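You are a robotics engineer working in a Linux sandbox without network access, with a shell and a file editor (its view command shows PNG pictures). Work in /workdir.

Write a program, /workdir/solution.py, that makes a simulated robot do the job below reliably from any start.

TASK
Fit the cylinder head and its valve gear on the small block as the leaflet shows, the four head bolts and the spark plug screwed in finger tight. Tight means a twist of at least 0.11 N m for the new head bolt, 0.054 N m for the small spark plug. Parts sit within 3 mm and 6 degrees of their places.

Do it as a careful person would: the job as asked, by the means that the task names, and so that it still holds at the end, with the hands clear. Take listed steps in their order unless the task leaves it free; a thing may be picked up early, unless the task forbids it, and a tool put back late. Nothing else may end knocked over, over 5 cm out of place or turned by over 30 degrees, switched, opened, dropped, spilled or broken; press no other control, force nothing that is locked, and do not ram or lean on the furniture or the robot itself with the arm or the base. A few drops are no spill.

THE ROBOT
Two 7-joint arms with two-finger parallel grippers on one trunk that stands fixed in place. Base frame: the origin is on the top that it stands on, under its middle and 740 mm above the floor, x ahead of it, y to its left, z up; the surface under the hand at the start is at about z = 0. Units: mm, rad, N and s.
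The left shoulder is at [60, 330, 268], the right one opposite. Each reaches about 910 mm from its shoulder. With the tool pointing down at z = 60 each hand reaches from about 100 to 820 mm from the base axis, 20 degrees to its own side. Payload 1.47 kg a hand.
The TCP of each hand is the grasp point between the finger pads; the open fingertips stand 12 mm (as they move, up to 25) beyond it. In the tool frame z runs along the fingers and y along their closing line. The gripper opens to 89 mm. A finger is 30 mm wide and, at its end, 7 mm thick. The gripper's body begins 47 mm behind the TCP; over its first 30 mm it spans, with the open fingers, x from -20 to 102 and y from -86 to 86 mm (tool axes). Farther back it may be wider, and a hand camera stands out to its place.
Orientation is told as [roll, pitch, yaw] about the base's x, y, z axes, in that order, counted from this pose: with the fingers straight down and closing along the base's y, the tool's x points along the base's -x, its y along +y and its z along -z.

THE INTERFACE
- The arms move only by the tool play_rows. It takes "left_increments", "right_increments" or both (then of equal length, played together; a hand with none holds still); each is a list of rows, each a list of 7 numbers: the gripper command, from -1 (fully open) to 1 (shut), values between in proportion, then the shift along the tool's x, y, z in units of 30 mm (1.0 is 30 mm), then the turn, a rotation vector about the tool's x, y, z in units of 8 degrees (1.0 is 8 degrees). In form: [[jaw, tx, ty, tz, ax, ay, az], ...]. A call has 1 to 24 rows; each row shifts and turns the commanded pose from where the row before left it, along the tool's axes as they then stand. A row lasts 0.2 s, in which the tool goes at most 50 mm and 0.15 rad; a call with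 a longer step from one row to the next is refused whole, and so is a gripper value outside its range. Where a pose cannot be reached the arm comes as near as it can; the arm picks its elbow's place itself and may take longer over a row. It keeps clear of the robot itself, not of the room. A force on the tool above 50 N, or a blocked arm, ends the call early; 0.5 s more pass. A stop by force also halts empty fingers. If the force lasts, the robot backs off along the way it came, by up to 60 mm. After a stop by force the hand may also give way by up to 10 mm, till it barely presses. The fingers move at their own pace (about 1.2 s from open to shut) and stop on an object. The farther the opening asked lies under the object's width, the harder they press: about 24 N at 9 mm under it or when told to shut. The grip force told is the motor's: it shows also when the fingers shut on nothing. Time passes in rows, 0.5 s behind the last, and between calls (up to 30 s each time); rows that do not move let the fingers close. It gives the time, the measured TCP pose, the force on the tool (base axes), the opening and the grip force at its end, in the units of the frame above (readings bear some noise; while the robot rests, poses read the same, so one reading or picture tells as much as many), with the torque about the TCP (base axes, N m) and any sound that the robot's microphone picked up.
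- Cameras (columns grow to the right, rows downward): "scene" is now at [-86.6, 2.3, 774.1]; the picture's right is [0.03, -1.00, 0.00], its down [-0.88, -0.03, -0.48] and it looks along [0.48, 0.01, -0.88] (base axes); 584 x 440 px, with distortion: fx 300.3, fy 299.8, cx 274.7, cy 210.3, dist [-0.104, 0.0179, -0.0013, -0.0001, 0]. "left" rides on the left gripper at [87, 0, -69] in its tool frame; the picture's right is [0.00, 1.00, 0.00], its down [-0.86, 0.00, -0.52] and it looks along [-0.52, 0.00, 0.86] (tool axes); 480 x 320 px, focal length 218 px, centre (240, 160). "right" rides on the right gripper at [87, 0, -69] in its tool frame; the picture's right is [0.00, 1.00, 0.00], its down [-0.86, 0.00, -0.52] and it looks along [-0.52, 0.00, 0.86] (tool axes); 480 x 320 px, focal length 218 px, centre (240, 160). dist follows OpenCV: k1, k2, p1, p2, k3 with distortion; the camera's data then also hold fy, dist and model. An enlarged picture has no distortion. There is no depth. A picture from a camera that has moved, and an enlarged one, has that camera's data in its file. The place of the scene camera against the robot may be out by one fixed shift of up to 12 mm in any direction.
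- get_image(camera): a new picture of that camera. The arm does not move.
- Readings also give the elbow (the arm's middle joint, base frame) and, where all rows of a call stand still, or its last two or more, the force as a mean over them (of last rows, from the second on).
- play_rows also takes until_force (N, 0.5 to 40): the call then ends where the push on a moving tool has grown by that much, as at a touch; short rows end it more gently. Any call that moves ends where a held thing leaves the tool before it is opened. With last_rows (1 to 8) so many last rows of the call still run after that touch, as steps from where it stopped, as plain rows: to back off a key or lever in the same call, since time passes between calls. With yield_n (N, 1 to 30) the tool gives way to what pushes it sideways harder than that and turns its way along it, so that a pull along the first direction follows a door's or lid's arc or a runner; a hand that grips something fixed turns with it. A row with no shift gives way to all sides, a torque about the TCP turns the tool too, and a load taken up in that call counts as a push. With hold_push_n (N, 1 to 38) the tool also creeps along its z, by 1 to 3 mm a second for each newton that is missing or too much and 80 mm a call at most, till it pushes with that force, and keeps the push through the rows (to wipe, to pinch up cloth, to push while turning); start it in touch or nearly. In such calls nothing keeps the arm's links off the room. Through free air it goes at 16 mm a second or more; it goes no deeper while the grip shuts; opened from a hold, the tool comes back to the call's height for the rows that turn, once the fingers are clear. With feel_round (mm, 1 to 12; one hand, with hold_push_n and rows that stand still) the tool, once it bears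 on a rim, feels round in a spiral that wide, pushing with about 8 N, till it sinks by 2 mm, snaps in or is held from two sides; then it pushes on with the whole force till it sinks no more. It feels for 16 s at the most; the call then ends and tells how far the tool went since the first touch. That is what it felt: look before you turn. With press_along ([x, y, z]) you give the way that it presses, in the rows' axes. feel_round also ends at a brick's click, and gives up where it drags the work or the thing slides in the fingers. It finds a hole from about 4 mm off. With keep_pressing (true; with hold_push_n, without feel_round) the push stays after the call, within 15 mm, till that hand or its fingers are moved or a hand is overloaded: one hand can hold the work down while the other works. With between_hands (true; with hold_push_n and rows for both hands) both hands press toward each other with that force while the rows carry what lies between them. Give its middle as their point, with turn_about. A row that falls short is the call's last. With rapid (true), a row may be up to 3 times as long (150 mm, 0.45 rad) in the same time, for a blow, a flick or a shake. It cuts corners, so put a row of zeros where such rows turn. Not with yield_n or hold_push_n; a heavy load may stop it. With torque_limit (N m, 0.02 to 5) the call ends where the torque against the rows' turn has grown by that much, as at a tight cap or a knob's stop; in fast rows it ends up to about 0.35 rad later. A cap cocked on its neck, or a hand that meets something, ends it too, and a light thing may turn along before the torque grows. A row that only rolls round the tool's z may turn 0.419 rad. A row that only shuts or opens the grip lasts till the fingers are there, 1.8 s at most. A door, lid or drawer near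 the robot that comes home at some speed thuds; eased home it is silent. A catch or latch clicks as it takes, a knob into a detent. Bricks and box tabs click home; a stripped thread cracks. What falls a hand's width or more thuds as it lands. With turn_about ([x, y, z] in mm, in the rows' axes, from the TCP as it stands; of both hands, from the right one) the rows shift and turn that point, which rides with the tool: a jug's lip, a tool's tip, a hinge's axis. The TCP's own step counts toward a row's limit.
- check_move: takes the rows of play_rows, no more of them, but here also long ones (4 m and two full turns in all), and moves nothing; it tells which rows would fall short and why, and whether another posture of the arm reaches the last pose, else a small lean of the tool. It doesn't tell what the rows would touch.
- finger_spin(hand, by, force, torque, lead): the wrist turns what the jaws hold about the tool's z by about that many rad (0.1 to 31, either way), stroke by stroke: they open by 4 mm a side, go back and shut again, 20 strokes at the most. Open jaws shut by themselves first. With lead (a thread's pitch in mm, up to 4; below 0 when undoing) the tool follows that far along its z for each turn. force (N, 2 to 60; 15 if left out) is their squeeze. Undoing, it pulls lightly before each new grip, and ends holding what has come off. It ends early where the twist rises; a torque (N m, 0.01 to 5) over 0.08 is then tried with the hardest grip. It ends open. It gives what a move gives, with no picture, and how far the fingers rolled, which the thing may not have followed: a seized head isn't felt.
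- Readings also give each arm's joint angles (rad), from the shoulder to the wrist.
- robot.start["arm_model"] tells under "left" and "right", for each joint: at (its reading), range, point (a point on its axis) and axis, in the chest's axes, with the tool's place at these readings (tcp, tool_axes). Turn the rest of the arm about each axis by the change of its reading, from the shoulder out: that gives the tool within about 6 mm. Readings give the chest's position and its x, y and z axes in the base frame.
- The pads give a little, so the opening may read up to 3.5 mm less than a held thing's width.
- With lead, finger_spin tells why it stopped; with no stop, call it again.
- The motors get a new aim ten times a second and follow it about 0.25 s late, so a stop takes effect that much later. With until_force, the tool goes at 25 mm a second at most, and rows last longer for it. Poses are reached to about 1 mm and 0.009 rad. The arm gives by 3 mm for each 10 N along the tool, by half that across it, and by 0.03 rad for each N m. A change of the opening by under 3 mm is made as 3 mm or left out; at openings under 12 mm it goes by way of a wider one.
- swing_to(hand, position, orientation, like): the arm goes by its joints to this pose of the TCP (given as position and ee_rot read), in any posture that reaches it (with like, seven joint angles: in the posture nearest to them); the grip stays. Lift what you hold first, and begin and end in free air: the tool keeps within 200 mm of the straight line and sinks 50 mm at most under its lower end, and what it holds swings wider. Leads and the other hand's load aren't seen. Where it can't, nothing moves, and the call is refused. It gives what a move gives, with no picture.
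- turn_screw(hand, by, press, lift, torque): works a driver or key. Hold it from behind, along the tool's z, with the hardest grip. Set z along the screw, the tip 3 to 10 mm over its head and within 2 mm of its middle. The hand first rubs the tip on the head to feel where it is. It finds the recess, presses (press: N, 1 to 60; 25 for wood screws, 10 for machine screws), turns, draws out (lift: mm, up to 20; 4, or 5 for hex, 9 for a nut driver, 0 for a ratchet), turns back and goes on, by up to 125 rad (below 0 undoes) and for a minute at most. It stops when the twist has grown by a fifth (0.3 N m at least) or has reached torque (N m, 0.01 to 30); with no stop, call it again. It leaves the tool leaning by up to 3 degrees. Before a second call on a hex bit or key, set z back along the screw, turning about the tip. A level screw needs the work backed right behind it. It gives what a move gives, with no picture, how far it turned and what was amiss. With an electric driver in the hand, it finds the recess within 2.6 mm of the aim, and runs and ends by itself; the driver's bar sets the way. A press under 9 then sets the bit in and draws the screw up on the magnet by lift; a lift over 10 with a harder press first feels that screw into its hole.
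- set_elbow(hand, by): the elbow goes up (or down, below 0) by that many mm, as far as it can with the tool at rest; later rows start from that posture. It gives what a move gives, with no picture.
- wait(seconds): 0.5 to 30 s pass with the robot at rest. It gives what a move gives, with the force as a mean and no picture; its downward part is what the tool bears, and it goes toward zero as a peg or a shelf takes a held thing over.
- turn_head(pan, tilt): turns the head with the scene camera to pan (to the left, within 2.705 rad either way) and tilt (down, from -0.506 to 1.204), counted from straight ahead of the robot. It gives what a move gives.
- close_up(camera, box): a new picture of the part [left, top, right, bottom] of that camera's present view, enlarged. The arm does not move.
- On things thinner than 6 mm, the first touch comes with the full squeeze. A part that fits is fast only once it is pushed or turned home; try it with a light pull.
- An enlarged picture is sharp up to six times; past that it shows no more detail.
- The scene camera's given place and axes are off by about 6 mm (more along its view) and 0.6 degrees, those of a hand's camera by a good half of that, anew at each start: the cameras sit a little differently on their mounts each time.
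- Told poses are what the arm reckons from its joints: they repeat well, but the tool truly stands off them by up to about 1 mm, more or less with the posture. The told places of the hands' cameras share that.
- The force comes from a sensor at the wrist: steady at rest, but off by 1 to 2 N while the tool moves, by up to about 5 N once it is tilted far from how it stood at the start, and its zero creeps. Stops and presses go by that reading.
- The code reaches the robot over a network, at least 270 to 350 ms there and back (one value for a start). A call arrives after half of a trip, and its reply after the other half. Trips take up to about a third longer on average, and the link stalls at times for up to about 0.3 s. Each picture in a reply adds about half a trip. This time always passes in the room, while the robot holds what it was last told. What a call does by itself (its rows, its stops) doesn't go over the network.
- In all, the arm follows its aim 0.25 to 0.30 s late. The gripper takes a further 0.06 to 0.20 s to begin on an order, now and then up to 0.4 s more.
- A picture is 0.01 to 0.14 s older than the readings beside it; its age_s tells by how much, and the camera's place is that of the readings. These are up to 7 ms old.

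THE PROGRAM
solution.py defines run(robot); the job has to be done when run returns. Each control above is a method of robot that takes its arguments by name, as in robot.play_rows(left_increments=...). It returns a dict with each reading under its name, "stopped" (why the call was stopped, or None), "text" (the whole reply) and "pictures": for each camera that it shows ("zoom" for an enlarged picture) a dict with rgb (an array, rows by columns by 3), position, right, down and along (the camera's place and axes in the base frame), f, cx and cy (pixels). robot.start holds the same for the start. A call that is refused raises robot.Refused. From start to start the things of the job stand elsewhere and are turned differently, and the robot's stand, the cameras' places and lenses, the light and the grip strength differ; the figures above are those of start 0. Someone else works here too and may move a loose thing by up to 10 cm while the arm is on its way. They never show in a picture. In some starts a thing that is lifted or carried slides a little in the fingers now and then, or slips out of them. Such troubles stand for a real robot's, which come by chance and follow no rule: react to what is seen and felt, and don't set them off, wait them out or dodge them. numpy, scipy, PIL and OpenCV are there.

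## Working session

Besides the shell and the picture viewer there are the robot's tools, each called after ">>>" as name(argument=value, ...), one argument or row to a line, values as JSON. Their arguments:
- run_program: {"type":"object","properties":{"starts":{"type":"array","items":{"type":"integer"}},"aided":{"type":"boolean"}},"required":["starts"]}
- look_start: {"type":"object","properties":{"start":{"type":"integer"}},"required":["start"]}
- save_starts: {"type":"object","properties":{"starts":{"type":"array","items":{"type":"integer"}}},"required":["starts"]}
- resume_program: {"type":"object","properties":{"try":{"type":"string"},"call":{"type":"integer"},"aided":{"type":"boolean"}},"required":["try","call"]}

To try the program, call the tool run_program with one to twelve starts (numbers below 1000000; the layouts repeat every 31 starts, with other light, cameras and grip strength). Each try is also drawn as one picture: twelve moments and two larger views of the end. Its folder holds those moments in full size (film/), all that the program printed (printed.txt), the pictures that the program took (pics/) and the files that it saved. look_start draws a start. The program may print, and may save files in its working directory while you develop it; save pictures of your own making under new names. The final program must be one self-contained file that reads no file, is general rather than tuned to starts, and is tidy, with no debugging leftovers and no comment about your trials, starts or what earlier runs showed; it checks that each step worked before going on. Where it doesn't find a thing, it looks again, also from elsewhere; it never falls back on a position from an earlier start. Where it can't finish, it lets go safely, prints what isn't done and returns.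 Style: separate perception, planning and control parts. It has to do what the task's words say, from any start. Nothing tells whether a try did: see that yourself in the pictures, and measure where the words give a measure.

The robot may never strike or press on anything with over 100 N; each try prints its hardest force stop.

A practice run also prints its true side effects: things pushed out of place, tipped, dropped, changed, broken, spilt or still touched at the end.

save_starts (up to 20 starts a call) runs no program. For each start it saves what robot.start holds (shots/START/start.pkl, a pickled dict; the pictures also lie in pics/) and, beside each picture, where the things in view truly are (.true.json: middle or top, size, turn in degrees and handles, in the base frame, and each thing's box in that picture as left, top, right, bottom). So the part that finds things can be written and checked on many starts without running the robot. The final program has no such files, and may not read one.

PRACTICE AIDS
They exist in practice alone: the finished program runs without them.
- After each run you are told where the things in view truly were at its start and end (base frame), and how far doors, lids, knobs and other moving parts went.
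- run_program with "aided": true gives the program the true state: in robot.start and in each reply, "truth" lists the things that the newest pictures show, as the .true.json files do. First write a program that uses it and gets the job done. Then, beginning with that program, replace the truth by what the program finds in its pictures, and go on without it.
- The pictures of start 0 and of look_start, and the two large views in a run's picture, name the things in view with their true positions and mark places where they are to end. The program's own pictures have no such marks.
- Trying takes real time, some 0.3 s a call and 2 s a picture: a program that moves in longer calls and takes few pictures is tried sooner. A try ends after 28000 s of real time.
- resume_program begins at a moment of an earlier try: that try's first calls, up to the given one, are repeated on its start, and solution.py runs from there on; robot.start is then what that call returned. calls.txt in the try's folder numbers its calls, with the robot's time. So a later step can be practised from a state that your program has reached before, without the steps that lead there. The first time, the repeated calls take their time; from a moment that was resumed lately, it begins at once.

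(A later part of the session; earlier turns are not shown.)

```bash
cd /workdir; cat src/c2_fit.py src/c3_search.py src/c4_scene.py
```

```text
# ----------------------------------------------------------------------------------------------
# Perception: fitting a part's model to the edges in pictures
# ----------------------------------------------------------------------------------------------

def visible_edges(part, view, others):
    """The part's edge points that the view shows, with their pixels and their normals in the picture.

    Last comes the number of points that a wider picture from the same place would show.
    """
    eye = view.eye.p
    points, tangents = part.outline(eye)
    for other in (part, view.hand, *others):
        aside = np.linalg.norm(np.cross(other.middle - eye, unit(part.middle - eye)))
        if aside < other.kind.radius + part.kind.radius:
            clear = ~other.hides(points, eye)
            points, tangents = points[clear], tangents[clear]
    pixels = view.project(points)
    seen = view.inside(pixels)
    along = unit(view.project(points[seen] + 0.1 * tangents[seen]) - pixels[seen])
    return points[seen], pixels[seen], along @ [[0, 1], [-1, 0]], len(points)


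def share_in_sight(part, view, others):
    """How much of what a part shows to the camera is in the picture and not behind other things."""
    points, _ = part.outline(view.eye.p)
    return len(visible_edges(part, view, others)[0]) / max(1, np.count_nonzero(~part.hides(points, view.eye.p)))


def agreement(part, views, others=(), shifts=np.zeros((1, 3)), blur=0.4):
    """For each shift of the part, how well the pictures' edges run along the model's: about 0 to 1.

    The ends of a part on its side count as much as its flanks, or any straight edge would pass for it.
    """
    total, count, least = np.zeros(len(shifts)), 0, 12
    for view in views:
        points, pixels, normals, unhidden = visible_edges(part, view, others)
        if len(points):
            doubled = np.stack([normals[:, 0] ** 2 - normals[:, 1] ** 2, 2 * normals[:, 0] * normals[:, 1]], 1)
            if part.on_side:
                common = doubled.mean(0)
                doubled = (doubled - common) / max(0.3, 1 - common @ common)
            found = view.sample(view.edge_field(blur * view.scale(part.middle)), view.project(points + shifts[:, None]))
            total, count, least = total + (found * doubled).sum((1, 2)), count + len(points), max(least, 0.8 * unhidden)
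    return total / max(count, least)


def align(part, views, others, reach, turns=(0,)):
    """The best of the level shifts within reach and of these turns, with its agreement."""
    pitch = max(0.7, reach / 12)
    steps = pitch * np.arange(-int(reach / pitch), int(reach / pitch) + 1)
    shifts = np.array([[x, y, 0] for x in steps for y in steps if np.hypot(x, y) <= reach])
    results = []
    for turn in turns:
        turned = part.pose.turned(Z, turn, part.middle)
        scores = agreement(Part(part.kind, turned), views, others, shifts, 0.8 * pitch)
        results.append((scores.max(), Part(part.kind, turned.shifted(shifts[scores.argmax()]))))
    return max(results, key=lambda result: result[0])


@dataclass
class Matches:
    """Model points, in the part's own frame, and the edges found for them in one view."""
    view: View
    points: np.ndarray
    pixels: np.ndarray
    normals: np.ndarray
    weights: np.ndarray

    def misses(self, pose):
        """By how many mm each model point misses its edge, weighted."""
        return ((self.view.project(pose(self.points)) - self.pixels) * self.normals).sum(1) * self.weights


def match_edges(part, view, others, reach):
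    """Looks across each visible model edge, as far as `reach`, for the clearest step in colour."""
    points, pixels, normals, _ = visible_edges(part, view, others)
    if not len(points):
        return None
    scale = view.scale(part.middle)
    span = max(2.5, reach * scale)
    offsets = np.linspace(-span, span, 21)
    pitch = offsets[1] - offsets[0]
    profiles = view.sample(view.smooth(max(0.8, span / 6)), pixels[:, None] + offsets[:, None] * normals[:, None])
    slopes = np.linalg.norm(np.gradient(profiles, axis=1), axis=2) / (profiles.mean((1, 2)) + 25)[:, None]
    rows, best = np.arange(len(points)), (slopes * (1 - 0.6 * (offsets / span) ** 2)).argmax(1).clip(1, 19)
    before, peak, after = (slopes[rows, best + step] for step in (-1, 0, 1))
    between = np.clip((after - before) / np.maximum(2 * (2 * peak - before - after), 1e-6), -1, 1)
    found = pixels + (offsets[best] + between * pitch)[:, None] * normals
    strength = peak / pitch * max(1.0, span / 6)
    weights = strength / np.hypot(strength, 0.04) * (peak >= 0.97 * np.maximum(before, after)) * view.inside(found)
    return Matches(view, part.pose.inverse()(points), found, normals, weights / scale)


def moved(pose, about, freedoms, amounts):
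    """The pose after so many steps of each freedom; a freedom is a shift and a turn about a point."""
    twist = np.asarray(amounts) @ freedoms
    return pose.turned(twist[3:], 1, about).shifted(twist[:3])


def freedoms_of(shifts=(), turns=()):
    """Ways to move, each as long as the move that is to be expected along it."""
    return np.array([[*shift, 0, 0, 0] for shift in shifts] + [[0, 0, 0, *turn] for turn in turns], float)


def refine(part, views, others, freedoms, reaches=(1.6, 1.0, 0.6), about=None):
    """Moves the part along its freedoms until its edges lie on those in the views."""
    start, about, amounts = part.pose, part.middle if about is None else about, np.zeros(len(freedoms))
    for reach in reaches:
        matches = [found for found in (match_edges(part, view, others, reach) for view in views) if found]

        def misses(trial):
            pose = moved(start, about, freedoms, trial)
            return np.concatenate([found.misses(pose) for found in matches] + [0.3 * trial])

        amounts = least_squares(misses, amounts, loss='cauchy', f_scale=reach / 4, max_nfev=12).x
        part = Part(part.kind, moved(start, about, freedoms, amounts))
    return part


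def best_views(views, part, count=3):
    """The views of a part from the few places that look down on it most steeply."""
    showing = [view for view in views if view.inside(view.project(part.outline(view.eye.p)[0])).mean() > 0.1]
    slants = [round(1 - unit(view.eye.p - part.middle)[2], 3) for view in showing]
    return [view for view, slant in zip(showing, slants) if slant in sorted(set(slants))[:count]]


def locate(part, views, others=(), reach=6.0, turn=6.0, height_play=0.0, tip_play=0.0):
    """Finds a part near where it is thought to be. Gives the agreement and the part as found."""
    half = np.ptp(part.corners[:, :2], axis=0).max() / 2
    count = int(np.ceil(turn / np.degrees(1.8 / half))) if part.period else 0
    _, part = align(part, views, others, reach, turn / max(count, 1) * np.arange(-count, count + 1))
    turns = [6 * Z, tip_play * np.cross(Z, part.pose.R[:, 0])] if part.period else []
    freedoms = freedoms_of([3 * X, 3 * Y, height_play * Z], turns)
    part = refine(part, views, others, freedoms, ((4, 3) if height_play > 8 else ()) + (1.6, 1.0, 0.6))
    return float(agreement(part, views, others)[0]), part


def follow_slide(part, views, pivot, closing):
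    """A held part as the views show it: between the pads it may have sunk, or swung about the closing line."""
    lever = np.linalg.norm(np.cross(part.corners - pivot, closing), axis=1).max()
    sinkings, results = np.outer(np.arange(-1, 12), -Z), []
    for swing in np.linspace(-24, 24, 2 * int(lever / 4) + 5):
        swung = part.pose.turned(closing, swing, pivot)
        scores = agreement(Part(part.kind, swung), views, (), sinkings, 0.8)
        results.append((scores.max() - abs(swing) / 300, Part(part.kind, swung.shifted(sinkings[scores.argmax()]))))
    freedoms = freedoms_of([Z, 0.5 * np.cross(Z, closing), 0.3 * closing], [60 / lever * closing])
    still, slid = (refine(start, views, (), freedoms, (1.0, 0.6), pivot)
                   for start in (part, max(results, key=lambda result: result[0])[1]))
    clearly = agreement(slid, views)[0] > max(0.3, agreement(still, views)[0] + 0.17)
    return slid if clearly and np.linalg.norm(slid.corners - part.corners, axis=1).max() > 2.5 else part


def read_roll(shaft, views, others):
    """The camshaft's pose, rolled about its axis to where the views show its lobes."""
    rolls = np.arange(-180, 180, 2.5)
    scores = np.zeros(len(rolls))
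    for view in views:
        seen = refine(shaft, [view], others, freedoms_of([X, Y]))
        for index, roll in enumerate(rolls):
            for kind in LOBES:
                scores[index] += agreement(Part(kind, seen.pose @ Pose(R=rotation(X, roll))), [view], [seen, *others], blur=0.25)[0]
    return shaft.pose @ Pose(R=rotation(X, rolls[ndimage.gaussian_filter1d(scores, 1.5, mode='wrap').argmax()]))


def roll_of(pose):
    """By how much a level shaft's lobes are turned from pointing up."""
    return bearing([pose.R[2, 2], pose.R[2, 1]])


# ----------------------------------------------------------------------------------------------
# Perception: searching the bench
# ----------------------------------------------------------------------------------------------

BENCH = Grid((-40, -800), (760, 800), 2.0)


def blanked(view, parts):
    """1 where a view shows none of these parts, else 0. Things may stand on the block's plate."""
    free = np.ones(view.rgb.shape[:2], np.uint8)
    for part in parts:
        if view.shows(part.middle, -part.kind.radius):
            for solid in part.kind.solids:
                if solid is not PLATE:
                    pixels = view.project(part.pose(solid.corners))
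                    cv2.fillConvexPoly(free, cv2.convexHull(pixels.round().astype(np.int32)), 0)
    return cv2.erode(free, np.ones((5, 5)))


def material_map(views, material, z, known=()):
    """The share of the views that see a material at each cell of the plane at height z."""
    sums = np.zeros((*BENCH.shape, 2), np.float32)
    for view in views:
        free = blanked(view, known)
        sums += BENCH.flatten(view, cv2.merge([free, free * view.material(material)]), z)
    return sums[..., 1] / np.maximum(sums[..., 0], 0.5)


def signed_distance(mask):
    """For each cell of the bench the mm to the mask; below 0 inside it."""
    outside, inside = (cv2.distanceTransform(side.astype(np.uint8), cv2.DIST_L2, 5) for side in (~mask, mask))
    return BENCH.pitch * np.clip(outside - inside, -500, 500)


def find_clutter(views):
    """Where the bench ends, or bears something wider than any part: the leaflet, a bottle, the robot."""
    labels, _ = ndimage.label(material_map(views, 'ground', 0) > 0.2)
    taken = labels != 1 + np.bincount(labels.ravel())[1:].argmax()
    core = (signed_distance(taken) < -54) | (signed_distance(labels == 0) < -30) & (material_map(views, 'any', 0) < 0.5)
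    clutter = (taken & (signed_distance(core) < 80)).astype(np.uint8)
    for centre, radius in ROBOT_FEET:
        BENCH.fill(clutter, ring(centre, radius)[:, 0], 1)
    return clutter > 0


def likely_places(part, views, known, clutter, count):
    """The part, shifted and turned to where a patch of its colour has its size and shape."""
    solids = [part.pose(solid.corners) for solid in part.kind.solids]
    corners = np.vstack(solids)[:, :2]
    share = material_map(views, part.kind.material, solids[0][:, 2].max(), known)
    half = BENCH.pitch * np.ceil(np.hypot(*corners.T).max() / BENCH.pitch + 4)
    stamp = Grid([-half] * 2, [half + BENCH.pitch / 2] * 2, BENCH.pitch)
    rim_weight = 2.5 if part.kind.radius < 50 else 1.2
    yaws, scores = np.arange(0, max(part.period, 1), 10), []
    for yaw in yaws:
        inner = np.zeros(stamp.shape, np.float32)
        for points in solids:
            stamp.fill(inner, points @ rotation(Z, yaw).T, 1)
        rim = cv2.dilate(inner, np.ones((7, 7))) - inner
        scores.append(cv2.filter2D(share ** 2, -1, inner / inner.sum() - rim_weight * rim / rim.sum()))
    tie_break = np.linspace(0, 1e-6, share.size).reshape(share.shape)
    best, best_yaw = np.max(scores, 0) + tie_break, yaws[np.argmax(scores, 0)]
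    window = 2 * int(np.ptp(corners, axis=0).min() / 2 / BENCH.pitch + 1) + 1
    peaks = (best == ndimage.maximum_filter(best, window)) & (best > 0.02) & (signed_distance(clutter) > 4)
    rows, columns = np.nonzero(peaks)
    order = np.argsort(-best[rows, columns])[:count]
    return [Part(part.kind, Pose.level([*BENCH.place((column, row)), 0], best_yaw[row, column]) @ part.pose)
            for row, column in zip(rows[order], columns[order])]


def resting(part, known):
    """The part, lifted onto the block's plate where it would else be sunk in it."""
    corners = part.corners
    for block in (other for other in known if other.kind is BLOCK):
        own = block.pose.inverse()(corners)
        sunk = (PLATE.distance(own * [1, 1, 0] + Z) < -0.5) & (own[:, 2] < PLATE.high[2])
        feet = own[:, 2] < own[:, 2].min() + 2
        if sunk[feet].mean() > 0.6:
            return part.moved(Pose((PLATE.high[2] - own[:, 2].min()) * Z))
        if sunk.any():
            return part.moved(Pose((PLATE.high[2] - own[sunk, 2].min()) / 2 * Z))
    return part


def search(kind, poses, views, known, clutter, height_play=0.0):
    """The parts of a kind that the views show, apart from those known, each with its agreement, the best first."""
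    results = []
    for pose in poses:
        for guess in likely_places(Part(kind, pose), views, known, clutter, kind.count + int(2 + 80 / kind.radius)):
            guess = resting(guess, known)
            near = best_views(views, guess)
            for flip in ((0, 180) if guess.period == 360 else (0,)) if near else ():
                part = Part(kind, guess.pose.turned(Z, flip, guess.middle))
                results.append(locate(part, near, known, 5 + kind.radius / 10, 30 if guess.period == 60 else 8, height_play))
    found = []
    for score, part in sorted(results, key=lambda result: -result[0]):
        if not any(min(other.distance(part.middle), part.distance(other.middle)) < 2 for other in [*known, *(p for _, p in found)]):
            found.append((score, part))
    return found


def calibrate(camera, views, block):
    """Learns the camera's mount from views of the bare deck. Gives the block as this camera then sees it."""
    sightings = [(view, *locate(block, [view], reach=12, turn=2, height_play=12)) for view in views]
    matches = [match_edges(seen, view, (), 0.6) for view, score, seen in sightings if score > 0.7]
    spread = np.array([4, 4, 7, 0.4, 0.4, 0.4, 10, 10, 3])

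    def block_pose(values):
        return Pose.level([block.pose.p[0] + values[6], block.pose.p[1] + values[7], 0], block.pose.yaw + values[8])

    def misses(values):
        camera.mount = Pose(values[:3], rotation(values[3:6], 1))
        return np.concatenate([found.misses(block_pose(values)) for found in matches] + [values / spread])

    values = least_squares(misses, np.zeros(9), loss='soft_l1', f_scale=0.5).x
    if len(matches) >= 3 and np.median(np.abs(misses(values))) < 0.5:
        return Part(BLOCK, block_pose(values))
    camera.mount = Pose()
    return None


# ----------------------------------------------------------------------------------------------
# Perception: what stands where
# ----------------------------------------------------------------------------------------------

LEVELS = np.array([6, 10, 18, 30, 44, 70, 100, 130, 165, 200, 240, 280])
CONVINCING = {CAMSHAFT: 0.25, PLUG: 0.42, DOWEL: 0.45}


def convincing(kind):
    """The least agreement at which a part is taken to be there."""
    return CONVINCING.get(kind, 0.5)


class Scene:
    """The parts as last seen, and the height of whatever else stands on the bench."""

    def __init__(self):
        self.block, self.loose, self.fitted = None, [], []
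        self.lost = []          # parts that slipped away, or were not where they seemed to be
        self.clutter = np.zeros(BENCH.shape, bool)
        self.relief = np.full((*BENCH.shape, len(LEVELS)), 500, np.float32)     # the mm to what reaches each level

    @property
    def parts(self):
        return [self.block, *self.fitted, *self.loose] if self.block else []

    def besides(self, *parts):
        return [other for other in self.parts if other not in parts]

    def loose_ones(self, kind):
        return [part for part in self.loose if part.kind is kind]

    def fitted_ones(self, kind):
        return [part for part in self.besides(*self.loose) if part.kind is kind]

    def fitted_at(self, kind, place):
        return next((part for part in self.fitted_ones(kind) if apart(part.pose.p, place) < 10), None)

    def bare_washers(self):
        """The fitted washers that no bolt holds yet."""
        return [washer for washer in self.fitted_ones(WASHER) if not self.fitted_at(BOLT, washer.pose.p)]

    def loosen(self, part):
        self.fitted.remove(part)
        self.loose.append(part)

    def lose(self, part):
        if part in self.loose:
            self.loose.remove(part)
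        self.lost.append(part)

    def missing(self, kind):
        return kind.count - len(self.loose_ones(kind)) - len(self.fitted_ones(kind))

    def supposing(self, part, instead):
        """The scene as it would be with one loose part in the place of another."""
        scene = copy(self)
        scene.loose = [part if other is instead else other for other in self.loose]
        return scene

    def see_block_at(self, pose):
        """Each arm has its own reckoning of the block; what is fitted on it goes along."""
        was = self.block.pose
        for part in (self.block, *self.fitted):
            part.pose = part.pose.turned(Z, pose.yaw - was.yaw, was.p).shifted(pose.p - was.p)

    def find_block(self, views):
        self.clutter = find_clutter(views)
        cameras = {id(view.camera): view.camera for view in views}.values()
        results = [result for camera in cameras for result in search(
            BLOCK, BLOCK.laid_out, [view for view in views if view.camera is camera], [], self.clutter, height_play=12)]
        score, block = max(results, key=lambda result: result[0], default=(0, None))
        if score > 0.6:
            self.block = Part(BLOCK, Pose.level(block.pose.p * [1, 1, 0], block.pose.yaw))

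    def take_stock(self, views):
        """Brings the scene up to date with views of the whole bench."""
        self.clutter = find_clutter(views)
        for part in list(self.loose):
            near = best_views(views, part)
            if near and locate(part, near, self.besides(part))[0] < 0.8 * convincing(part.kind):
                self.lose(part)
        for kind in LOOSE_KINDS:
            self.find_missing(kind, views)
        self.map_heights(views)

    def find_missing(self, kind, views):
        """Looks for the parts of a kind that are not known, but not where one was twice sought in vain."""
        if self.missing(kind) > 0:
            gone = [part.middle for part in self.lost if part.kind is kind]
            poses = kind.laid_out + (kind.fallen if gone else ())
            found = [part for score, part in search(kind, poses, views, self.parts, self.clutter)
                     if score > convincing(kind) + 0.17 * self._on_lettering(part)
                     and sum(apart(part.middle, place) < 4 for place in gone) < 2]
            self.loose += found[:self.missing(kind)]
            self._line_up_washers()

    def _on_lettering(self, part):
        """The white letters on the block's plate look much like a small steel part."""
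        return LETTERING.distance(self.block.pose.inverse()(part.middle)) < 0

    def _line_up_washers(self):
        """Washers on their rail get their x axis along it."""
        washers = [part for part in self.loose + self.lost if part.kind is WASHER and part.on_stand]
        places = np.array([part.pose.p for part in washers])
        if washers and np.ptp(places, axis=0).max() > 20:
            along = np.linalg.svd(places - places.mean(0))[2][0]
            for part in washers:
                part.pose = Pose.level(part.pose.p, bearing(along))

    def map_heights(self, views):
        """Racks get the height that goes with their parts; wider things reach up as far as no view sees through."""
        stuff = ndimage.binary_opening(material_map(views, 'not bare', 3, self.parts) > 0.7, np.ones((5, 5)))
        stuff = ndimage.binary_closing(stuff, np.ones((7, 7)))
        heights = 30.0 * stuff
        places = BENCH.place(np.moveaxis(np.indices(BENCH.shape)[::-1], 0, -1))
        nearest = np.full(BENCH.shape, 30.0)
        for part in (part for part in self.loose if part.on_stand and part.kind is not CAMSHAFT):
            beyond = np.linalg.norm(places - part.middle[:2], axis=-1) - part.kind.radius / 3
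            heights[stuff & (beyond < nearest)] = part.kind.stand
            nearest = np.minimum(nearest, beyond)
        foreign = stuff & (material_map(views, 'ground', 3) < 0.3)
        tall = self.clutter | foreign & (signed_distance(signed_distance(foreign) < -16) < 24)
        for below, level in zip(LEVELS[3:], LEVELS[4:]):
            heights[tall] = level
            tall &= material_map(views, 'ground', level) < 0.2
        self.relief = np.dstack([signed_distance(heights > below) for below in (0, *LEVELS[:-1])])

    def clearance(self, points, besides=()):
        """For each point the mm to the nearest thing; below 0 inside it."""
        aside, above = BENCH.read(self.relief, points), points[:, 2:] - LEVELS
        outside = np.hypot(np.maximum(aside, 0), np.maximum(above, 0))
        room = np.minimum(points[:, 2] + 1.0, np.where(outside > 0, outside, np.maximum(aside, above)).min(1))
        for part in self.besides(*besides):
            near = ((points - part.middle) ** 2).sum(1) < (part.kind.radius + 30) ** 2
            if near.any():
                room[near] = np.minimum(room[near], part.distance(points[near]))
        return room

    def open_ground(self, places):
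        """For each place on the bench the mm to the nearest thing that stands on it."""
        return np.min([BENCH.read(self.relief, places)[:, 0]] + [part.distance(places) for part in self.parts], 0)
```

```bash
cd /workdir; cat src/c1_view.py; cat dev/x_log.py; cat dev/ed.py; cat dev/data.py; cat dev/sw.py
```

```text
# ----------------------------------------------------------------------------------------------
# Perception: pictures
# ----------------------------------------------------------------------------------------------

@dataclass
class Camera:
    """What is learnt about a hand's camera on this run."""
    mount: Pose = Pose()        # its true place, counted from its told place
    wood: np.ndarray = None     # the bench's hue as it sees it


class View:
    """An enlarged picture with its pinhole camera, and the hand that may hide some of it."""

    def __init__(self, picture, camera, hand):
        self.rgb, self.f = picture['rgb'], picture['f']
        self.centre = np.array([picture['cx'], picture['cy']]) - 0.5
        self.told = Pose(picture['position'], np.transpose([picture[k] for k in ('right', 'down', 'along')]))
        self.camera, self.hand = camera, hand
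        self._fields = {}

    @property
    def eye(self):
        return self.told @ self.camera.mount

    def project(self, points):
        eye = self.eye
        q = (np.asarray(points, float) - eye.p) @ eye.R
        return self.centre + self.f * q[..., :2] / np.maximum(q[..., 2:], 1.0)

    def scale(self, point):
        """Pixels per mm at a point."""
        eye = self.eye
        return self.f / max(1.0, float((point - eye.p) @ eye.R[:, 2]))

    def inside(self, pixels, margin=2.0):
        height, width = self.rgb.shape[:2]
        return ((pixels >= margin) & (pixels <= [width - 1 - margin, height - 1 - margin])).all(-1)

    def shows(self, point, radius=0.0):
        """Whether the ball round a point lies in the picture; with a radius below 0, whether it touches it."""
        return bool(self.inside(self.project(point), radius * self.scale(point)))

    def sample(self, image, pixels):
        pixels = np.asarray(pixels, np.float32)
        return cv2.remap(image, pixels[..., 0], pixels[..., 1], cv2.INTER_LINEAR, borderMode=cv2.BORDER_REPLICATE)

    def smooth(self, blur):
        return cv2.GaussianBlur(self.rgb.astype(np.float32), (0, 0), blur)

    def colours(self):
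        """Logarithmic brightness, and the hue as red against blue and as red and blue against green."""
        red, green, blue = cv2.split(np.log(self.smooth(1.2) + 6))
        return (red + green + blue) / 3, cv2.merge([red - blue, (red + blue) / 2 - green])

    def material(self, name):
        """The pixels that have a material's colour."""
        if name not in self._fields:
            light, hue = self.colours()
            warm, purple = cv2.split(hue - self.camera.wood.astype(np.float32))
            bench = (np.hypot(warm / 0.17, purple / 0.03) < 1) & (light > 3.4)
            rack = (warm > -0.08) & (warm < 0.45) & (purple > 0.025)
            plate = (warm < -0.48) & (light > 3)
            self._fields.update(
                {'any': np.ones_like(bench), 'not bare': ~(bench | plate)}, ground=bench | rack | plate, plate=plate,
                steel=(warm < -0.15) & (warm > -0.56) & (purple > 0),
                blue=(warm < -0.7) & (purple > 0.09),
                orange=warm > 0.25,
                brass=(purple < -0.06) & (warm > -0.25) & (light > 4.5))
        return self._fields[name]

    def edge_field(self, blur):
        """Per pixel the doubled direction of the colour's slope, of length near 1 on a clear edge."""
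        blur = max(1.0, round(2 * blur) / 2)
        if blur not in self._fields:
            image = self.smooth(blur)
            gx, gy = cv2.Sobel(image, -1, 1, 0, scale=blur / 8), cv2.Sobel(image, -1, 0, 1, scale=blur / 8)
            xx, yy, xy = (gx * gx).sum(2), (gy * gy).sum(2), (gx * gy).sum(2)
            weight = xx + yy + (0.035 * (image.mean(2) + 25)) ** 2
            self._fields[blur] = cv2.merge([(xx - yy) / weight, 2 * xy / weight]).astype(np.float16)
        return self._fields[blur].astype(np.float32)


def bench_hue(views):
    """The commonest hue of the well lit pixels."""
    hues = np.vstack([hue[::4, ::4][light[::4, ::4] > 3.8] for light, hue in (view.colours() for view in views)])
    common = np.median(hues, 0)
    for radius in (0.2, 0.1, 0.08):
        common = np.median(hues[np.linalg.norm(hues - common, axis=1) < radius], 0)
    return common


class Grid:
    """Square cells over a rectangle of the bench; arrays on it are indexed [y, x]."""

    def __init__(self, low, high, pitch):
        self.low, self.pitch = np.array(low[:2], float), pitch
        self.shape = tuple(int(count) for count in np.ceil((np.array(high[:2]) - self.low) / pitch)[::-1])

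    def cells(self, points):
        return (np.asarray(points)[..., :2] - self.low) / self.pitch

    def place(self, cells):
        return self.low + self.pitch * np.asarray(cells, float)

    def read(self, array, points):
        column, row = np.moveaxis(np.clip(self.cells(points).round().astype(int), 0, np.array(self.shape[::-1]) - 1), -1, 0)
        return array[row, column]

    def fill(self, array, points, value):
        """Paints the convex hull of the points."""
        hull = cv2.convexHull((16 * self.cells(points)).round().astype(np.int32))
        return cv2.fillConvexPoly(array, hull, float(value), shift=4)

    def flatten(self, view, image, z):
        """An image of a view as it lies on the plane at height z; 0 where the view does not reach."""
        eye = view.eye
        lens = np.array([[view.f, 0, view.centre[0]], [0, view.f, view.centre[1]], [0, 0, 1]])
        plane = np.transpose([self.pitch * X, self.pitch * Y, [*self.low, z] - eye.p])
        return cv2.warpPerspective(image.astype(np.float32), lens @ eye.R.T @ plane, self.shape[::-1],
                                   flags=cv2.INTER_LINEAR | cv2.WARP_INVERSE_MAP)


import pickle as _pk, time as _tm, traceback as _tb, signal as _sg, os as _os, sys as _sys
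_T0=_tm.time(); _out=open('log.txt','w'); _bin=open('views.pkl','wb'); _J=[None]; _N=[0,0]; _LIMIT=70*60
np.set_printoptions(precision=2,suppress=True,linewidth=200)
_NAMES={'head':'cylinder head','gasket':'head gasket','camshaft':'short camshaft','cap':'camshaft cap','bolt':'head bolt','plug':'spark plug','washer':'head washer','tappet':'tappet','spring':'valve spring','dowel':'head dowel'}
class _Abort(BaseException): pass
def _alarm(*a): raise _Abort('watchdog')
def _arm_alarm(t):
    try: _sg.signal(_sg.SIGALRM,_alarm); _sg.alarm(t)
    except ValueError: pass
def _rd(): return _J[0].hands.arms['left'].readings
def _say(s): print(f"{_N[0]:4d} {_rd()['clock']:5.0f} {_tm.time()-_T0:4.0f} {s}",file=_out,flush=True)
def _dp(p): return (p.kind.name,p.pose.p.copy(),p.pose.R.copy())
def _true(p):
    tr=[t for t in _rd().get('truth',[]) if _NAMES.get(p.kind.name,'?') in t['name']]
    if not tr: return ''
    t=min(tr,key=lambda t:np.linalg.norm(t['centre']-p.middle)); d=t['centre']-p.middle
    return f" true{d.round(1)} t{t['tilt']}" if np.linalg.norm(d)<25 else ' true?'
def _wrap(cls,name,after):
    f=getattr(cls,name)
    def g(self,*a,**k):
        r=f(self,*a,**k); after(self,r,*a,**k); return r
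    setattr(cls,name,g)
_call0=Arm._call
def _call(self,control,**k):
    if _tm.time()-_T0>_LIMIT: raise _Abort('time limit')
    _arm_alarm(900); r=_call0(self,control,**k); _arm_alarm(500); _N[0]+=1
    t=r['text']; extra=[l for l in t.split('\n') if any(w in l for w in ('sound','out of reach','fall short','felt','first touch','rolled'))]
    if r.get('stopped') or extra: _say(f"   {control} {self.side[0]} {[x for x in k if 'incre' not in x and x not in('hand','by','torque','lead')]} at{self.pose.p.round()} STOP={r.get('stopped')} | {' / '.join(extra)[:260]}")
    return r
Arm._call=_call
def _pics(self,views,*a,**k):
    J=_J[0]; who=[]; f=_sys._getframe(2)
    while f and len(who)<6: who.append(f.f_code.co_name); f=f.f_back
    who=[w for w in who if w not in('g','pictures_of','<genexpr>','<listcomp>')]
    for v in views:
        _N[1]+=1
        _pk.dump(dict(n=_N[1],call=_N[0],who=who,side=self.side,jpg=cv2.imencode('.jpg',v.rgb,[cv2.IMWRITE_JPEG_QUALITY,96,cv2.IMWRITE_JPEG_SAMPLING_FACTOR,cv2.IMWRITE_JPEG_SAMPLING_FACTOR_444])[1],
            f=v.f,centre=v.centre,told=v.told.__dict__,mount=v.camera.mount.__dict__,wood=v.camera.wood,hand=v.hand.pose.__dict__,width=round(self.width),
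            parts=[_dp(p) for p in J.scene.parts],held=J.hands.held and _dp(J.hands.held),truth=_rd().get('truth',[])),_bin)
    _bin.flush()
_wrap(Arm,'pictures',_pics)
def _held(h,what):
    if h.held:
        p=h.held.moved(h.arm.pose); h.arm.pictures_of(p.corners,6)
        _say(f"  {what} #{_N[1]} {p.kind.name} {p.middle.round(1)} w{h.arm.width:.1f} F{np.array(h.arm._reading('force')).round(1)}{_true(p)}")
_rise0=Arm.rise
def _rise(self,by,**k):
    h=_J[0].hands; lifting=_sys._getframe(1).f_code.co_name=='take'
    if lifting: _held(h,'gripped')
    r=_rise0(self,by,**k)
    if lifting: _held(h,'lifted')
    return r
Arm.rise=_rise
_wrap(Hands,'travel',lambda h,r,goal:_held(h,'entry'))
_wrap(Hands,'lower',lambda h,r,goal,push:_say(f"  lowered left={r:.1f} aside{(h.arm.pose.p-goal.p)[:2].round(1)}"))
_wrap(Hands,'screw_in',lambda h,r,t:_say(f"  screwed {r}"))
_wrap(Eyes,'get_bearings',lambda e,r:_say(f"bearings {[(s,p.p.round(1),round(p.yaw,1)) for s,p in e.hands.blocks.items()]} missing {[(k.name,e.scene.missing(k)) for k in LOOSE_KINDS if e.scene.missing(k)]}"))
_wrap(Eyes,'survey',lambda e,r:_say(f"SURVEY missing {[(k.name,e.scene.missing(k)) for k in LOOSE_KINDS if e.scene.missing(k)]}"))
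_wrap(Eyes,'seek',lambda e,r,kind,near:_say(f"SEEK {kind.name} {near.round()} {r} {[p.middle.round() for p in e.scene.loose_ones(kind)]}"))
_wrap(Eyes,'examine',lambda e,r,way:_say(f"  examined #{_N[1]} {way.part.kind.name} {way.part.middle.round(1)}{_true(way.part)}"+(f" roll{roll_of(way.part.pose):.1f}" if way.part.kind is CAMSHAFT else '')))
_wrap(Eyes,'confirm',lambda e,r,part,v:_say(f"  confirmed #{_N[1]} {part.middle.round(1)}{_true(part)}"))
_wrap(Eyes,'look_over',lambda e,r,part:r or _say(f"  NOT SEEN #{_N[1]} {part.kind.name}{_true(part)}"))
def _prep(j,r,step,place,*a):
    w=r[0]; _say(f"way {step.kind.name} {w.side} lean{w.lean} hold{holds_of(w.part).index(w.hold)} tw{wrist_twist(w.side,w.pick):.0f} open{w.opening} g{w.grasp.p.round()} crowd{crowding(j.scene,w.pick,w.opening,[w.part]):.0f}"+(f" SPOT{w.spot.p}" if w.spot else f" seat tilt{w.place(step,step.seat(j.scene,place)).tilt:.0f}"))
_wrap(Job,'prepare',_prep)
def _rev(j,r,step,place,part,meant):
    off=step.seat(j.scene,place).inverse()@part.pose
    _say(f"  placed #{_N[1]} {part.kind.name} off{off.p.round(1)} roll{roll_of(off):.1f}{_true(part)} {'ok' if part in j.scene.fitted else 'AGAIN'}")
_wrap(Job,'review',_rev)
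_wrap(Setback,'__init__',lambda s,r,what,tool=None:_say(f"SETBACK {what}"))
_watch0=Eyes.watch_load
def _watch(e,hold):
    a=e.hands.held.pose; _watch0(e,hold); b=e.hands.held.pose
    if np.linalg.norm(a.p-b.p)+np.linalg.norm(a.turn_to(b))>0.01: _say(f"  SLID #{_N[1]} {(b.p-a.p).round(1)} {a.turn_to(b).round(1)}{_true(e.hands.held.moved(e.hands.arm.pose))}")
Eyes.watch_load=_watch
Defeat.__init__=lambda s,what:(Exception.__init__(s,what),_say(f"DEFEAT {what}"))[0]
_wrap(Job,'__init__',lambda j,r,robot:_J.__setitem__(0,j))
_run=run
def run(robot):
    try: _run(robot); _say('END '+str(_J[0].undone()))
    except BaseException: print(_tb.format_exc()[-900:]); _say('CRASH '+_tb.format_exc()[-1500:])
    _arm_alarm(0)
def sub(p,*pairs):
    p='/workdir/src/'+p if '/' not in p else p
    s=open(p).read()
    for a,b in pairs:
        assert s.count(a)==1,(p,a,s.count(a))
        s=s.replace(a,b)
    open(p,'w').write(s)
def between(p,start,end,new):
    p='/workdir/src/'+p if '/' not in p else p
    s=open(p).read(); assert s.count(start)==1,(start,s.count(start))
    a=s.index(start); b=s.index(end,a+1) if end else len(s)
    open(p,'w').write(s[:a]+new+s[b:])
import sys,pickle,glob,os,importlib.util,time,numpy as np,cv2
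sys.path.insert(0,'/workdir/dev')
from mont import mont
def build(tail=None,out='/workdir/dev/S.py'):
    src=''.join(open(f).read() for f in sorted(glob.glob('/workdir/src/*.py')))
    if tail: src+=open(tail).read()
    open(out,'w').write(src)
if __name__=='__main__':
    build(sys.argv[1] if len(sys.argv)>1 else None,'/workdir/solution.py'); sys.exit()
build()
import S
np.set_printoptions(precision=2,suppress=True,linewidth=160)
def mkviews(d,cams):
    out=[]; H,W=d['rgb'].shape[:2]; R=d['told']['R']
    for r in range(0,H,320):
        for c in range(0,W,480):
            v=S.View(dict(rgb=np.ascontiguousarray(d['rgb'][r:r+320,c:c+480]),f=d['f'],cx=d['centre'][0]+.5-c,cy=d['centre'][1]+.5-r,position=d['told']['p'],right=R[:,0],down=R[:,1],along=R[:,2]),cams[d['side']],S.Part(S.fingers(89),S.Pose(**d['tool'])))
            v.side=d['side']; out.append(v)
    return out
def load(start):
    f=sorted(glob.glob(f'/workdir/runs/01[89]_start{start}/data.pkl'))[-1]; d=pickle.load(open(f,'rb'))
    cams={s:S.Camera() for s in ('left','right')}
    for k in ('views','cal'): d[k]=[v for x in d[k] for v in mkviews(x,cams)]
    for s in cams: cams[s].wood=S.bench_hue([v for v in d['views'] if v.side==s])
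    d['cams']=cams; d['dir']=os.path.dirname(f); return d
def bgr(v): return np.ascontiguousarray(v.rgb[:,:,::-1])
def overlay(v,part,others=(),size=300,margin=1.25):
    c=v.project(part.middle); r=part.kind.radius*v.scale(part.middle)*margin; k=size/2/r
    M=np.array([[k,0,size/2-k*c[0]],[0,k,size/2-k*c[1]]]); im=cv2.warpAffine(bgr(v),M,(size,size),flags=cv2.INTER_CUBIC)
    _,px,_,_=S.visible_edges(part,v,others)
    for p in px@M[:,:2].T+M[:,2]: cv2.circle(im,tuple(int(x) for x in np.round(p*8)),7,(0,255,0),-1,cv2.LINE_AA,3)
    return im
TR={0:(335,-20),1:(335,-20),2:(335,180),3:(335,30),4:(285,-70),5:(235,230),6:(285,130),7:(285,230),8:(335,-20),9:(285,130),10:(335,-220),11:(335,-120)}
NAMES={'head':'cylinder head','gasket':'head gasket','camshaft':'short camshaft','cap':'camshaft cap','bolt':'head bolt','plug':'spark plug','washer':'head washer','tappet':'tappet','spring':'valve spring','dowel':'head dowel'}
def calibrated(s):
    d=load(s); b=S.Part(S.BLOCK,S.Pose.level([*TR[s],0],-90))
    for side,cam in d['cams'].items():
        vs=[v for v in d['cal'] if v.side==side][:6]+[v for v in d['views'] if v.side==side and v.shows(b.pose([0,0,80]),10)]
        r=S.calibrate(cam,vs,b)
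        if r is None: print('nocal',s,side); cam.mount=S.Pose()
    d['block']=b; return d
KINDS={k.name:k for k in (S.BLOCK,*S.LOOSE_KINDS)}
def mkpart(t): return S.Part(KINDS[t[0]],S.Pose(t[1],t[2]))
def mkv(d):
    R=d['told']['R']; return S.View(dict(rgb=d['rgb'],f=d['f'],cx=d['centre'][0]+.5,cy=d['centre'][1]+.5,position=d['told']['p'],right=R[:,0],down=R[:,1],along=R[:,2]),S.Camera(S.Pose(**d['mount']),d['wood']),S.Part(S.fingers(d['width']),S.Pose(**d['hand'])))
def log(run):
    L=pickle.load(open(glob.glob(f'/workdir/runs/{run}*/log.pkl')[0],'rb'))
    for r in L:
        if 'views' in r: r['views']=[mkv(v) for v in r['views']]
        if 'part' in r: r['part']=mkpart(r['part']); r['others']=[mkpart(o) for o in r['others']]
    return L
def views(run):
    f=open(glob.glob(f'/workdir/runs/{run}*/views.pkl')[0],'rb'); out={}
    while True:
        try: d=pickle.load(f)
        except Exception: break
        out[d['n']]=d
    return out
def vw(d):
    v=mkv(dict(d,rgb=cv2.imdecode(d['jpg'],1))); v.parts=[mkpart(p) for p in d['parts']]; v.held=d['held'] and mkpart(d['held']); v.d=d; return v
from data import *
from S import *
def sweep_of(run):
    V=views(run); cams={}
    for d in V.values():
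        if 'calibrate' not in d['who'] and 'sweep_bench' not in d['who'] and d['side'] not in cams: cams[d['side']]=Camera(Pose(**d['mount']),d['wood'])
    for d in V.values():
        if d['wood'] is not None and d['side'] not in cams: cams[d['side']]=Camera(Pose(),d['wood'])
    out=[]; truth={}
    for d in V.values():
        if 'get_bearings' in d['who']:
            for t in d['truth']: truth[t['name'],tuple(t['centre'])]=t
            if 'sweep_bench' in d['who']: v=vw(d); v.camera=cams[d['side']]; out.append(v)
        else: block=mkpart(d['parts'][0]); break
    return out,list(truth.values()),block,V
```

```bash
cd /workdir; cat dev/x_exp.py | head -80; cat runs/027*/log.txt | cut -c1-200 | tail -60; cat runs/028*/log.txt | cut -c1-260 | tail -40
```

```text
np.set_printoptions(precision=2,suppress=True,linewidth=200)
def run(robot):
    rd=dict(robot.start); out=open('log.txt','w')
    say=lambda *a:print(*a,file=out,flush=True)
    if rd['right_grip_width']<30 and rd['right_position'][2]<200:
        arm=Arm(robot,'right',rd); arm.jaw=1.0; base=arm.aim; say('base',base.p)
        top=base.shifted(-2*Z)
        def truth():
            arm.pictures_of(np.array([arm.pose((0,0,25))]),25)
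            return [(t['name'][:6],np.array(t['centre']),t['tilt']) for t in rd.get('truth',[]) if ('tappet' in t['name'] or 'spring' in t['name']) and abs(t['centre'][1]+234)<8]
        say(truth())
        for dx,dy in [(0,y) for y in (-1,-.5,0,.5,1,2,-1.5,-2,-2.5,-3,-4)]+[(x,-1.2) for x in (0,.7,1.4,2.1,3,-.7,-1.4,-2.1,-3)]+[(2,1),(-2,-3.2)]:
            a=top.shifted([dx,dy,0]); arm.move(a); arm.settle(a); r=arm._call('wait',seconds=0.5); f0,t0=np.array(r['right_force']),np.array(r['right_torque']); p0=arm.pose.p
            ok=arm.move(a.shifted(-8.4*Z),step=0.7,until_force=2.5); f1=np.array(rd['right_force'])-f0; t1=np.array(rd['right_torque'])-t0
            r=arm._call('wait',seconds=0.5); f,t=np.array(r['right_force'])-f0,np.array(r['right_torque'])-t0
            say((dx,dy),(p0-base.p),'free' if ok else 'STOP',(arm.pose.p-base.p),'F',f1,f,'T',(t1*1000).round(),(t*1000).round(),'r',(np.array([-t[1],t[0]])*1000/max(f[2],.3)).round(1),truth())
            arm.move(a,step=5)
    else:
        arm=Arm(robot,'left',rd); arm.jaw=1.0
        def state(w): say(w,arm.pose.p,np.array(rd['left_joint angles']),np.array(rd['left_elbow']))
        def chk(name,*goals):
            rows=[row for row,_ in arm._rows(goals,8,120)]
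            t=arm._call('check_move',left_increments=rows)['text']; say('   ',name,[l for l in t.split('\n') if 'short' in l or 'reach' in l][:1])
        def all_():
            a=arm.aim; outw=heading(bearing(a.p-SHOULDER['left']))
            chk('up',a.shifted(60*Z)); chk('axis',a.shifted(-60*a.R[:,2])); chk('up8 out',a.shifted(8*Z),a.shifted(40*Z+30*outw)); chk('out',a.shifted(5*Z+30*outw))
        state('start'); all_()
        for by in (200,-30,-60,-60,200):
            r=arm._call('set_elbow',hand='left',by=by); arm.aim=arm.pose; state(f'elbow{by}'); all_()
        say(rd['arm_model'] if 'arm_model' in rd else '')
        ok=arm.rise(30,step=12); state(f'rise {ok}'); all_()
base [ 334.5 -227.1  154. ]
[('valve ', array([ 335., -233.,  105.]), 0), ('bucket', array([ 335., -231.,  129.]), 0)]
(0, -1) [ 0.2 -1.2 -2.2] free [  0.6  -1.2 -10.4] F [0.3 0.  0.2] [ 0.  -0.1  0.2] T [-30.   0.   0.] [-10. -10.  10.] r [ 33.3 -33.3] [('valve ', array([ 335., -233.,  105.]), 0), ('bucket', array([ 
(0, -0.5) [ 0.6 -0.5 -2.5] STOP [ 0.2 -0.1 -7.2] F [-0.2  0.   0.3] [-0.1  0.   0.2] T [-20. -20.   0.] [-10.   0.  10.] r [ -0.  -33.3] [('valve ', array([ 335., -232.,  105.]), 0), ('bucket', array(
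(0, 0) [ 0.3 -0.2 -2. ] STOP [ 0.2 -0.3 -7.4] F [0.2 0.1 0.5] [0.  0.1 0.5] T [-10.  30.  10.] [ 0. 20. 10.] r [-40.   0.] [('valve ', array([ 335., -232.,  105.]), 0), ('bucket', array([ 335., -231.,
(0, 0.5) [-0.2  0.7 -1.9] STOP [ 0.1  0.8 -5.7] F [0.2 0.  0.8] [0.2 0.1 0.5] T [-10.  20.  10.] [-20.  40.  10.] r [-80. -40.] [('valve ', array([ 335., -232.,  105.]), 0), ('bucket', array([ 335., -
(0, 1) [-0.2  0.6 -1.5] STOP [ 0.1  0.7 -5.6] F [0.  0.  0.6] [-0.2 -0.1  0.5] T [10.  0. 10.] [ 20. -30.  10.] r [60. 40.] [('valve ', array([ 335., -232.,  105.]), 0), ('bucket', array([ 335., -231.
(0, 2) [-0.1  1.6 -2.3] STOP [ 0.2  1.7 -5.6] F [ 0.1 -0.3  0.5] [ 0.1 -0.2  0.2] T [40. 10.  0.] [30. 10.  0.] r [-33.3 100. ] [('valve ', array([ 335., -232.,  105.]), 0), ('bucket', array([ 335., -
(0, -1.5) [ 0.  -2.  -1.7] free [  0.2  -1.7 -10.6] F [0.3 0.3 0.1] [0.  0.2 0. ] T [-30. -10.   0.] [-30.   0.   0.] r [  -0. -100.] [('valve ', array([ 335., -233.,  105.]), 0), ('bucket', array([ 3
(0, -2) [-0.1 -1.7 -1.9] free [  0.3  -1.8 -10.3] F [0.2 0.1 0.1] [-0.1  0.   0.1] T [-10. -20.   0.] [  0. -30.   0.] r [100.   0.] [('valve ', array([ 335., -233.,  105.]), 0), ('bucket', array([ 33
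(0, -2.5) [ 0.  -2.8 -2.5] STOP [ 0.3 -2.8 -5.1] F [-0.2  0.   0.8] [-0.1  0.1  0.7] T [10.  0.  0.] [-10.  20.   0.] r [-28.6 -14.3] [('valve ', array([ 335., -233.,  105.]), 0), ('bucket', array([ 3
(0, -3) [ 0.1 -2.6 -2.3] STOP [-0.6 -2.5 -5.3] F [ 0.2 -0.2  0.8] [0.2 0.  0.5] T [30. 40.  0.] [20. 40.  0.] r [-80.  40.] [('valve ', array([ 335., -233.,  105.]), 0), ('bucket', array([ 334., -234.
(0, -4) [ 0.  -3.9 -2. ] STOP [ 0.2 -3.5 -5.8] F [-0.3  0.   0.4] [-0.1 -0.1  0.1] T [ 10. -40.  10.] [ 10. -30.  10.] r [100.   33.3] [('valve ', array([ 335., -233.,  105.]), 0), ('bucket', array([ 
(0, -1.2) [ 0.1 -1.7 -1.6] STOP [ 0.3 -1.5 -8.4] F [ 0.9 -0.1  0.2] [ 0.3 -0.1 -0.1] T [-30.   0.  10.] [-20.   0.  10.] r [ -0.  -66.7] [('valve ', array([ 335., -233.,  105.]), 0), ('bucket', array(
(0.7, -1.2) [ 0.6 -1.5 -2.2] STOP [ 0.8 -1.5 -8.3] F [0.  0.1 0.1] [0.1 0.  0.1] T [-20.  10.   0.] [-20.  30.   0.] r [-100.   -66.7] [('valve ', array([ 335., -232.,  105.]), 0), ('bucket', array([ 
(1.4, -1.2) [ 1.8 -0.8 -1.9] STOP [ 2.1 -0.8 -5.5] F [0.1 0.  0.5] [ 0.1 -0.1  0.2] T [-10.  30.  10.] [10. 20. 10.] r [-66.7  33.3] [('valve ', array([ 335., -232.,  105.]), 0), ('bucket', array([ 33
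(2.1, -1.2) [ 1.8 -1.7 -1.6] STOP [ 2.  -1.8 -5.6] F [-0.1  0.1  0.4] [-0.2  0.   0.3] T [-30. -10.  10.] [  0. -20.   0.] r [66.7  0. ] [('valve ', array([ 335., -232.,  105.]), 0), ('bucket', array(
(3, -1.2) [ 2.6 -0.8 -1.7] STOP [ 2.9 -1.1 -5.2] F [-0.1 -0.1  0.6] [-0.1  0.   0.4] T [-10. -10. -10.] [-20. -10. -10.] r [ 25. -50.] [('valve ', array([ 335., -233.,  105.]), 0), ('bucket', array([ 
(-0.7, -1.2) [-1.  -1.2 -2.6] STOP [-0.7 -1.1 -7.5] F [ 0.4 -0.2  0.3] [ 0.1 -0.1  0.1] T [20. 20.  0.] [ 0. 10.  0.] r [-33.3   0. ] [('valve ', array([ 335., -233.,  105.]), 0), ('bucket', array([ 3
(-1.4, -1.2) [-0.9 -1.2 -2.2] STOP [-0.9 -1.2 -7.7] F [ 0.  -0.1  0.4] [ 0.1 -0.2  0.4] T [ 20. -20.   0.] [20. 10.  0.] r [-25.  50.] [('valve ', array([ 335., -233.,  105.]), 0), ('bucket', array([ 
(-2.1, -1.2) [-1.8 -1.1 -2.5] STOP [-1.8 -0.9 -5.5] F [ 0.1 -0.3  0.5] [ 0.  -0.4  0.1] T [30. 40.  0.] [50. 20.  0.] r [-66.7 166.7] [('valve ', array([ 335., -233.,  105.]), 0), ('bucket', array([ 3
(-3, -1.2) [-3.1 -1.1 -2.7] STOP [-2.6 -0.8 -5.7] F [-0.2  0.   0.5] [0.  0.1 0.3] T [-20. -20. -10.] [-20.   0.   0.] r [ -0.  -66.7] [('valve ', array([ 335., -233.,  105.]), 1), ('bucket', array([ 
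(2, 1) [ 1.5  0.6 -2.4] STOP [ 1.5  0.7 -5.6] F [0.3 0.6 0.7] [0.  0.4 0.8] T [-100.   40.  -10.] [-70.   0.   0.] r [ -0.  -87.5] [('valve ', array([ 335., -233.,  105.]), 0), ('bucket', array([ 336.
(-2, -3.2) [-1.9 -3.1 -2.3] STOP [-1.6 -2.9 -5.6] F [ 0.2 -0.1  0.7] [0.1 0.1 0.5] T [ 0. 20.  0.] [-10.  10.   0.] r [-20. -20.] [('valve ', array([ 335., -233.,  105.]), 0), ('bucket', array([ 333.,
start [163.  357.9  37.9] [-0.15 -0.55 -0.15  3.14 -0.1   0.97  0.07] [-49.  321.1 545. ]
    up ["left hand would fall short: row 3, 4, 5, 6, 7, 8 (row 3: the arm would meet the robot's body; short by 8.0 mm and 0.0 rad; no clear posture reaches the last pose from here; it does with the tool turned by [0.209, -0.14, -0.07] rad about the base axes)
    axis ['every row is in reach']
    up8 out ['every row is in reach']
    out ['every row is in reach']
elbow200 [163.  357.9  37.9] [-0.15 -0.55 -0.15  3.14 -0.1   0.97  0.07] [-49.  321.1 545. ]
    up ["left hand would fall short: row 3, 4, 5, 6, 7, 8 (row 3: the arm would meet the robot's body; short by 8.0 mm and 0.0 rad; no clear posture reaches the last pose from here; it does with the tool turned by [0.209, -0.14, -0.07] rad about the base axes)
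    axis ['every row is in reach']
    up8 out ['every row is in reach']
    out ['every row is in reach']
elbow-30 [163.5 358.3  37.7] [ 0.31 -0.68 -0.81  3.11 -0.54  1.07  0.38] [-76.1 413.  519. ]
    up ["left hand would fall short: row 3, 4, 5, 6, 7, 8 (row 3: the arm would meet the robot's body; short by 8.0 mm and 0.0 rad; no clear posture reaches the last pose from here; it does with the tool turned by [0.209, -0.14, -0.07] rad about the base axes)
    axis ['every row is in reach']
    up8 out ['every row is in reach']
    out ['every row is in reach']
elbow-60 [163.4 358.3  37.7] [ 0.55 -0.91 -1.16  3.08 -0.82  1.26  0.6 ] [-101.1  485.   465. ]
    up ["left hand would fall short: row 3, 4, 5, 6, 7, 8 (row 3: the arm would meet the robot's body; short by 8.0 mm and 0.0 rad; no clear posture reaches the last pose from here; it does with the tool turned by [0.209, -0.14, -0.07] rad about the base axes)
    axis ['every row is in reach']
    up8 out ['every row is in reach']
    out ['every row is in reach']
elbow-60 [163.5 358.3  37.7] [ 0.64 -1.09 -1.3   3.05 -0.96  1.42  0.72] [-113.   523.   414.9]
    up ["left hand would fall short: row 3, 4, 5, 6, 7, 8 (row 3: the arm would meet the robot's body; short by 8.0 mm and 0.0 rad; no clear posture reaches the last pose from here; it does with the tool turned by [0.209, -0.14, -0.07] rad about the base axes)
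    axis ['every row is in reach']
    up8 out ['every row is in reach']
    out ['every row is in reach']
elbow200 [163.3 358.2  37.6] [ 0.07 -0.58 -0.46  3.13 -0.3   1.    0.21] [-59.9 360.9 538.1]
    up ["left hand would fall short: row 3, 4, 5, 6, 7, 8 (row 3: the arm would meet the robot's body; short by 8.0 mm and 0.0 rad; no clear posture reaches the last pose from here; it does with the tool turned by [0.209, -0.14, -0.07] rad about the base axes)
    axis ['every row is in reach']
    up8 out ['every row is in reach']
    out ['every row is in reach']
{'left': {'at': [-0.7573, -0.3166, 0.29304, 2.21779, 0.09547, 1.23011, 2.63126], 'range': [[-3.05433, 3.05433], [-2.02458, 2.05949], [-3.05433, 3.05433], [-0.05236, 3.15905], [-3.05433, 3.05433], [-1.65806, 3.10669], [-3.05433, 3.05433]], 'point': [[60.0, 330.
rise False [163.6 358.2  50.4] [ 0.06 -0.66 -0.45  3.12 -0.3   1.08  0.21] [-79.9 360.8 529. ]
    up ["left hand would fall short: row 1, 2, 3, 4, 5, 6, 7, 8 (row 1: the arm would meet the robot's body; short by 8.0 mm and 0.0 rad; another posture of the arm reaches the last pose)"]
    axis ['every row is in reach']
    up8 out ["left hand would fall short: row 1 (row 1: the arm would meet the robot's body; short by 8.0 mm and 0.0 rad; another posture of the arm reaches the last pose)"]
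    out ['every row is in reach']
```

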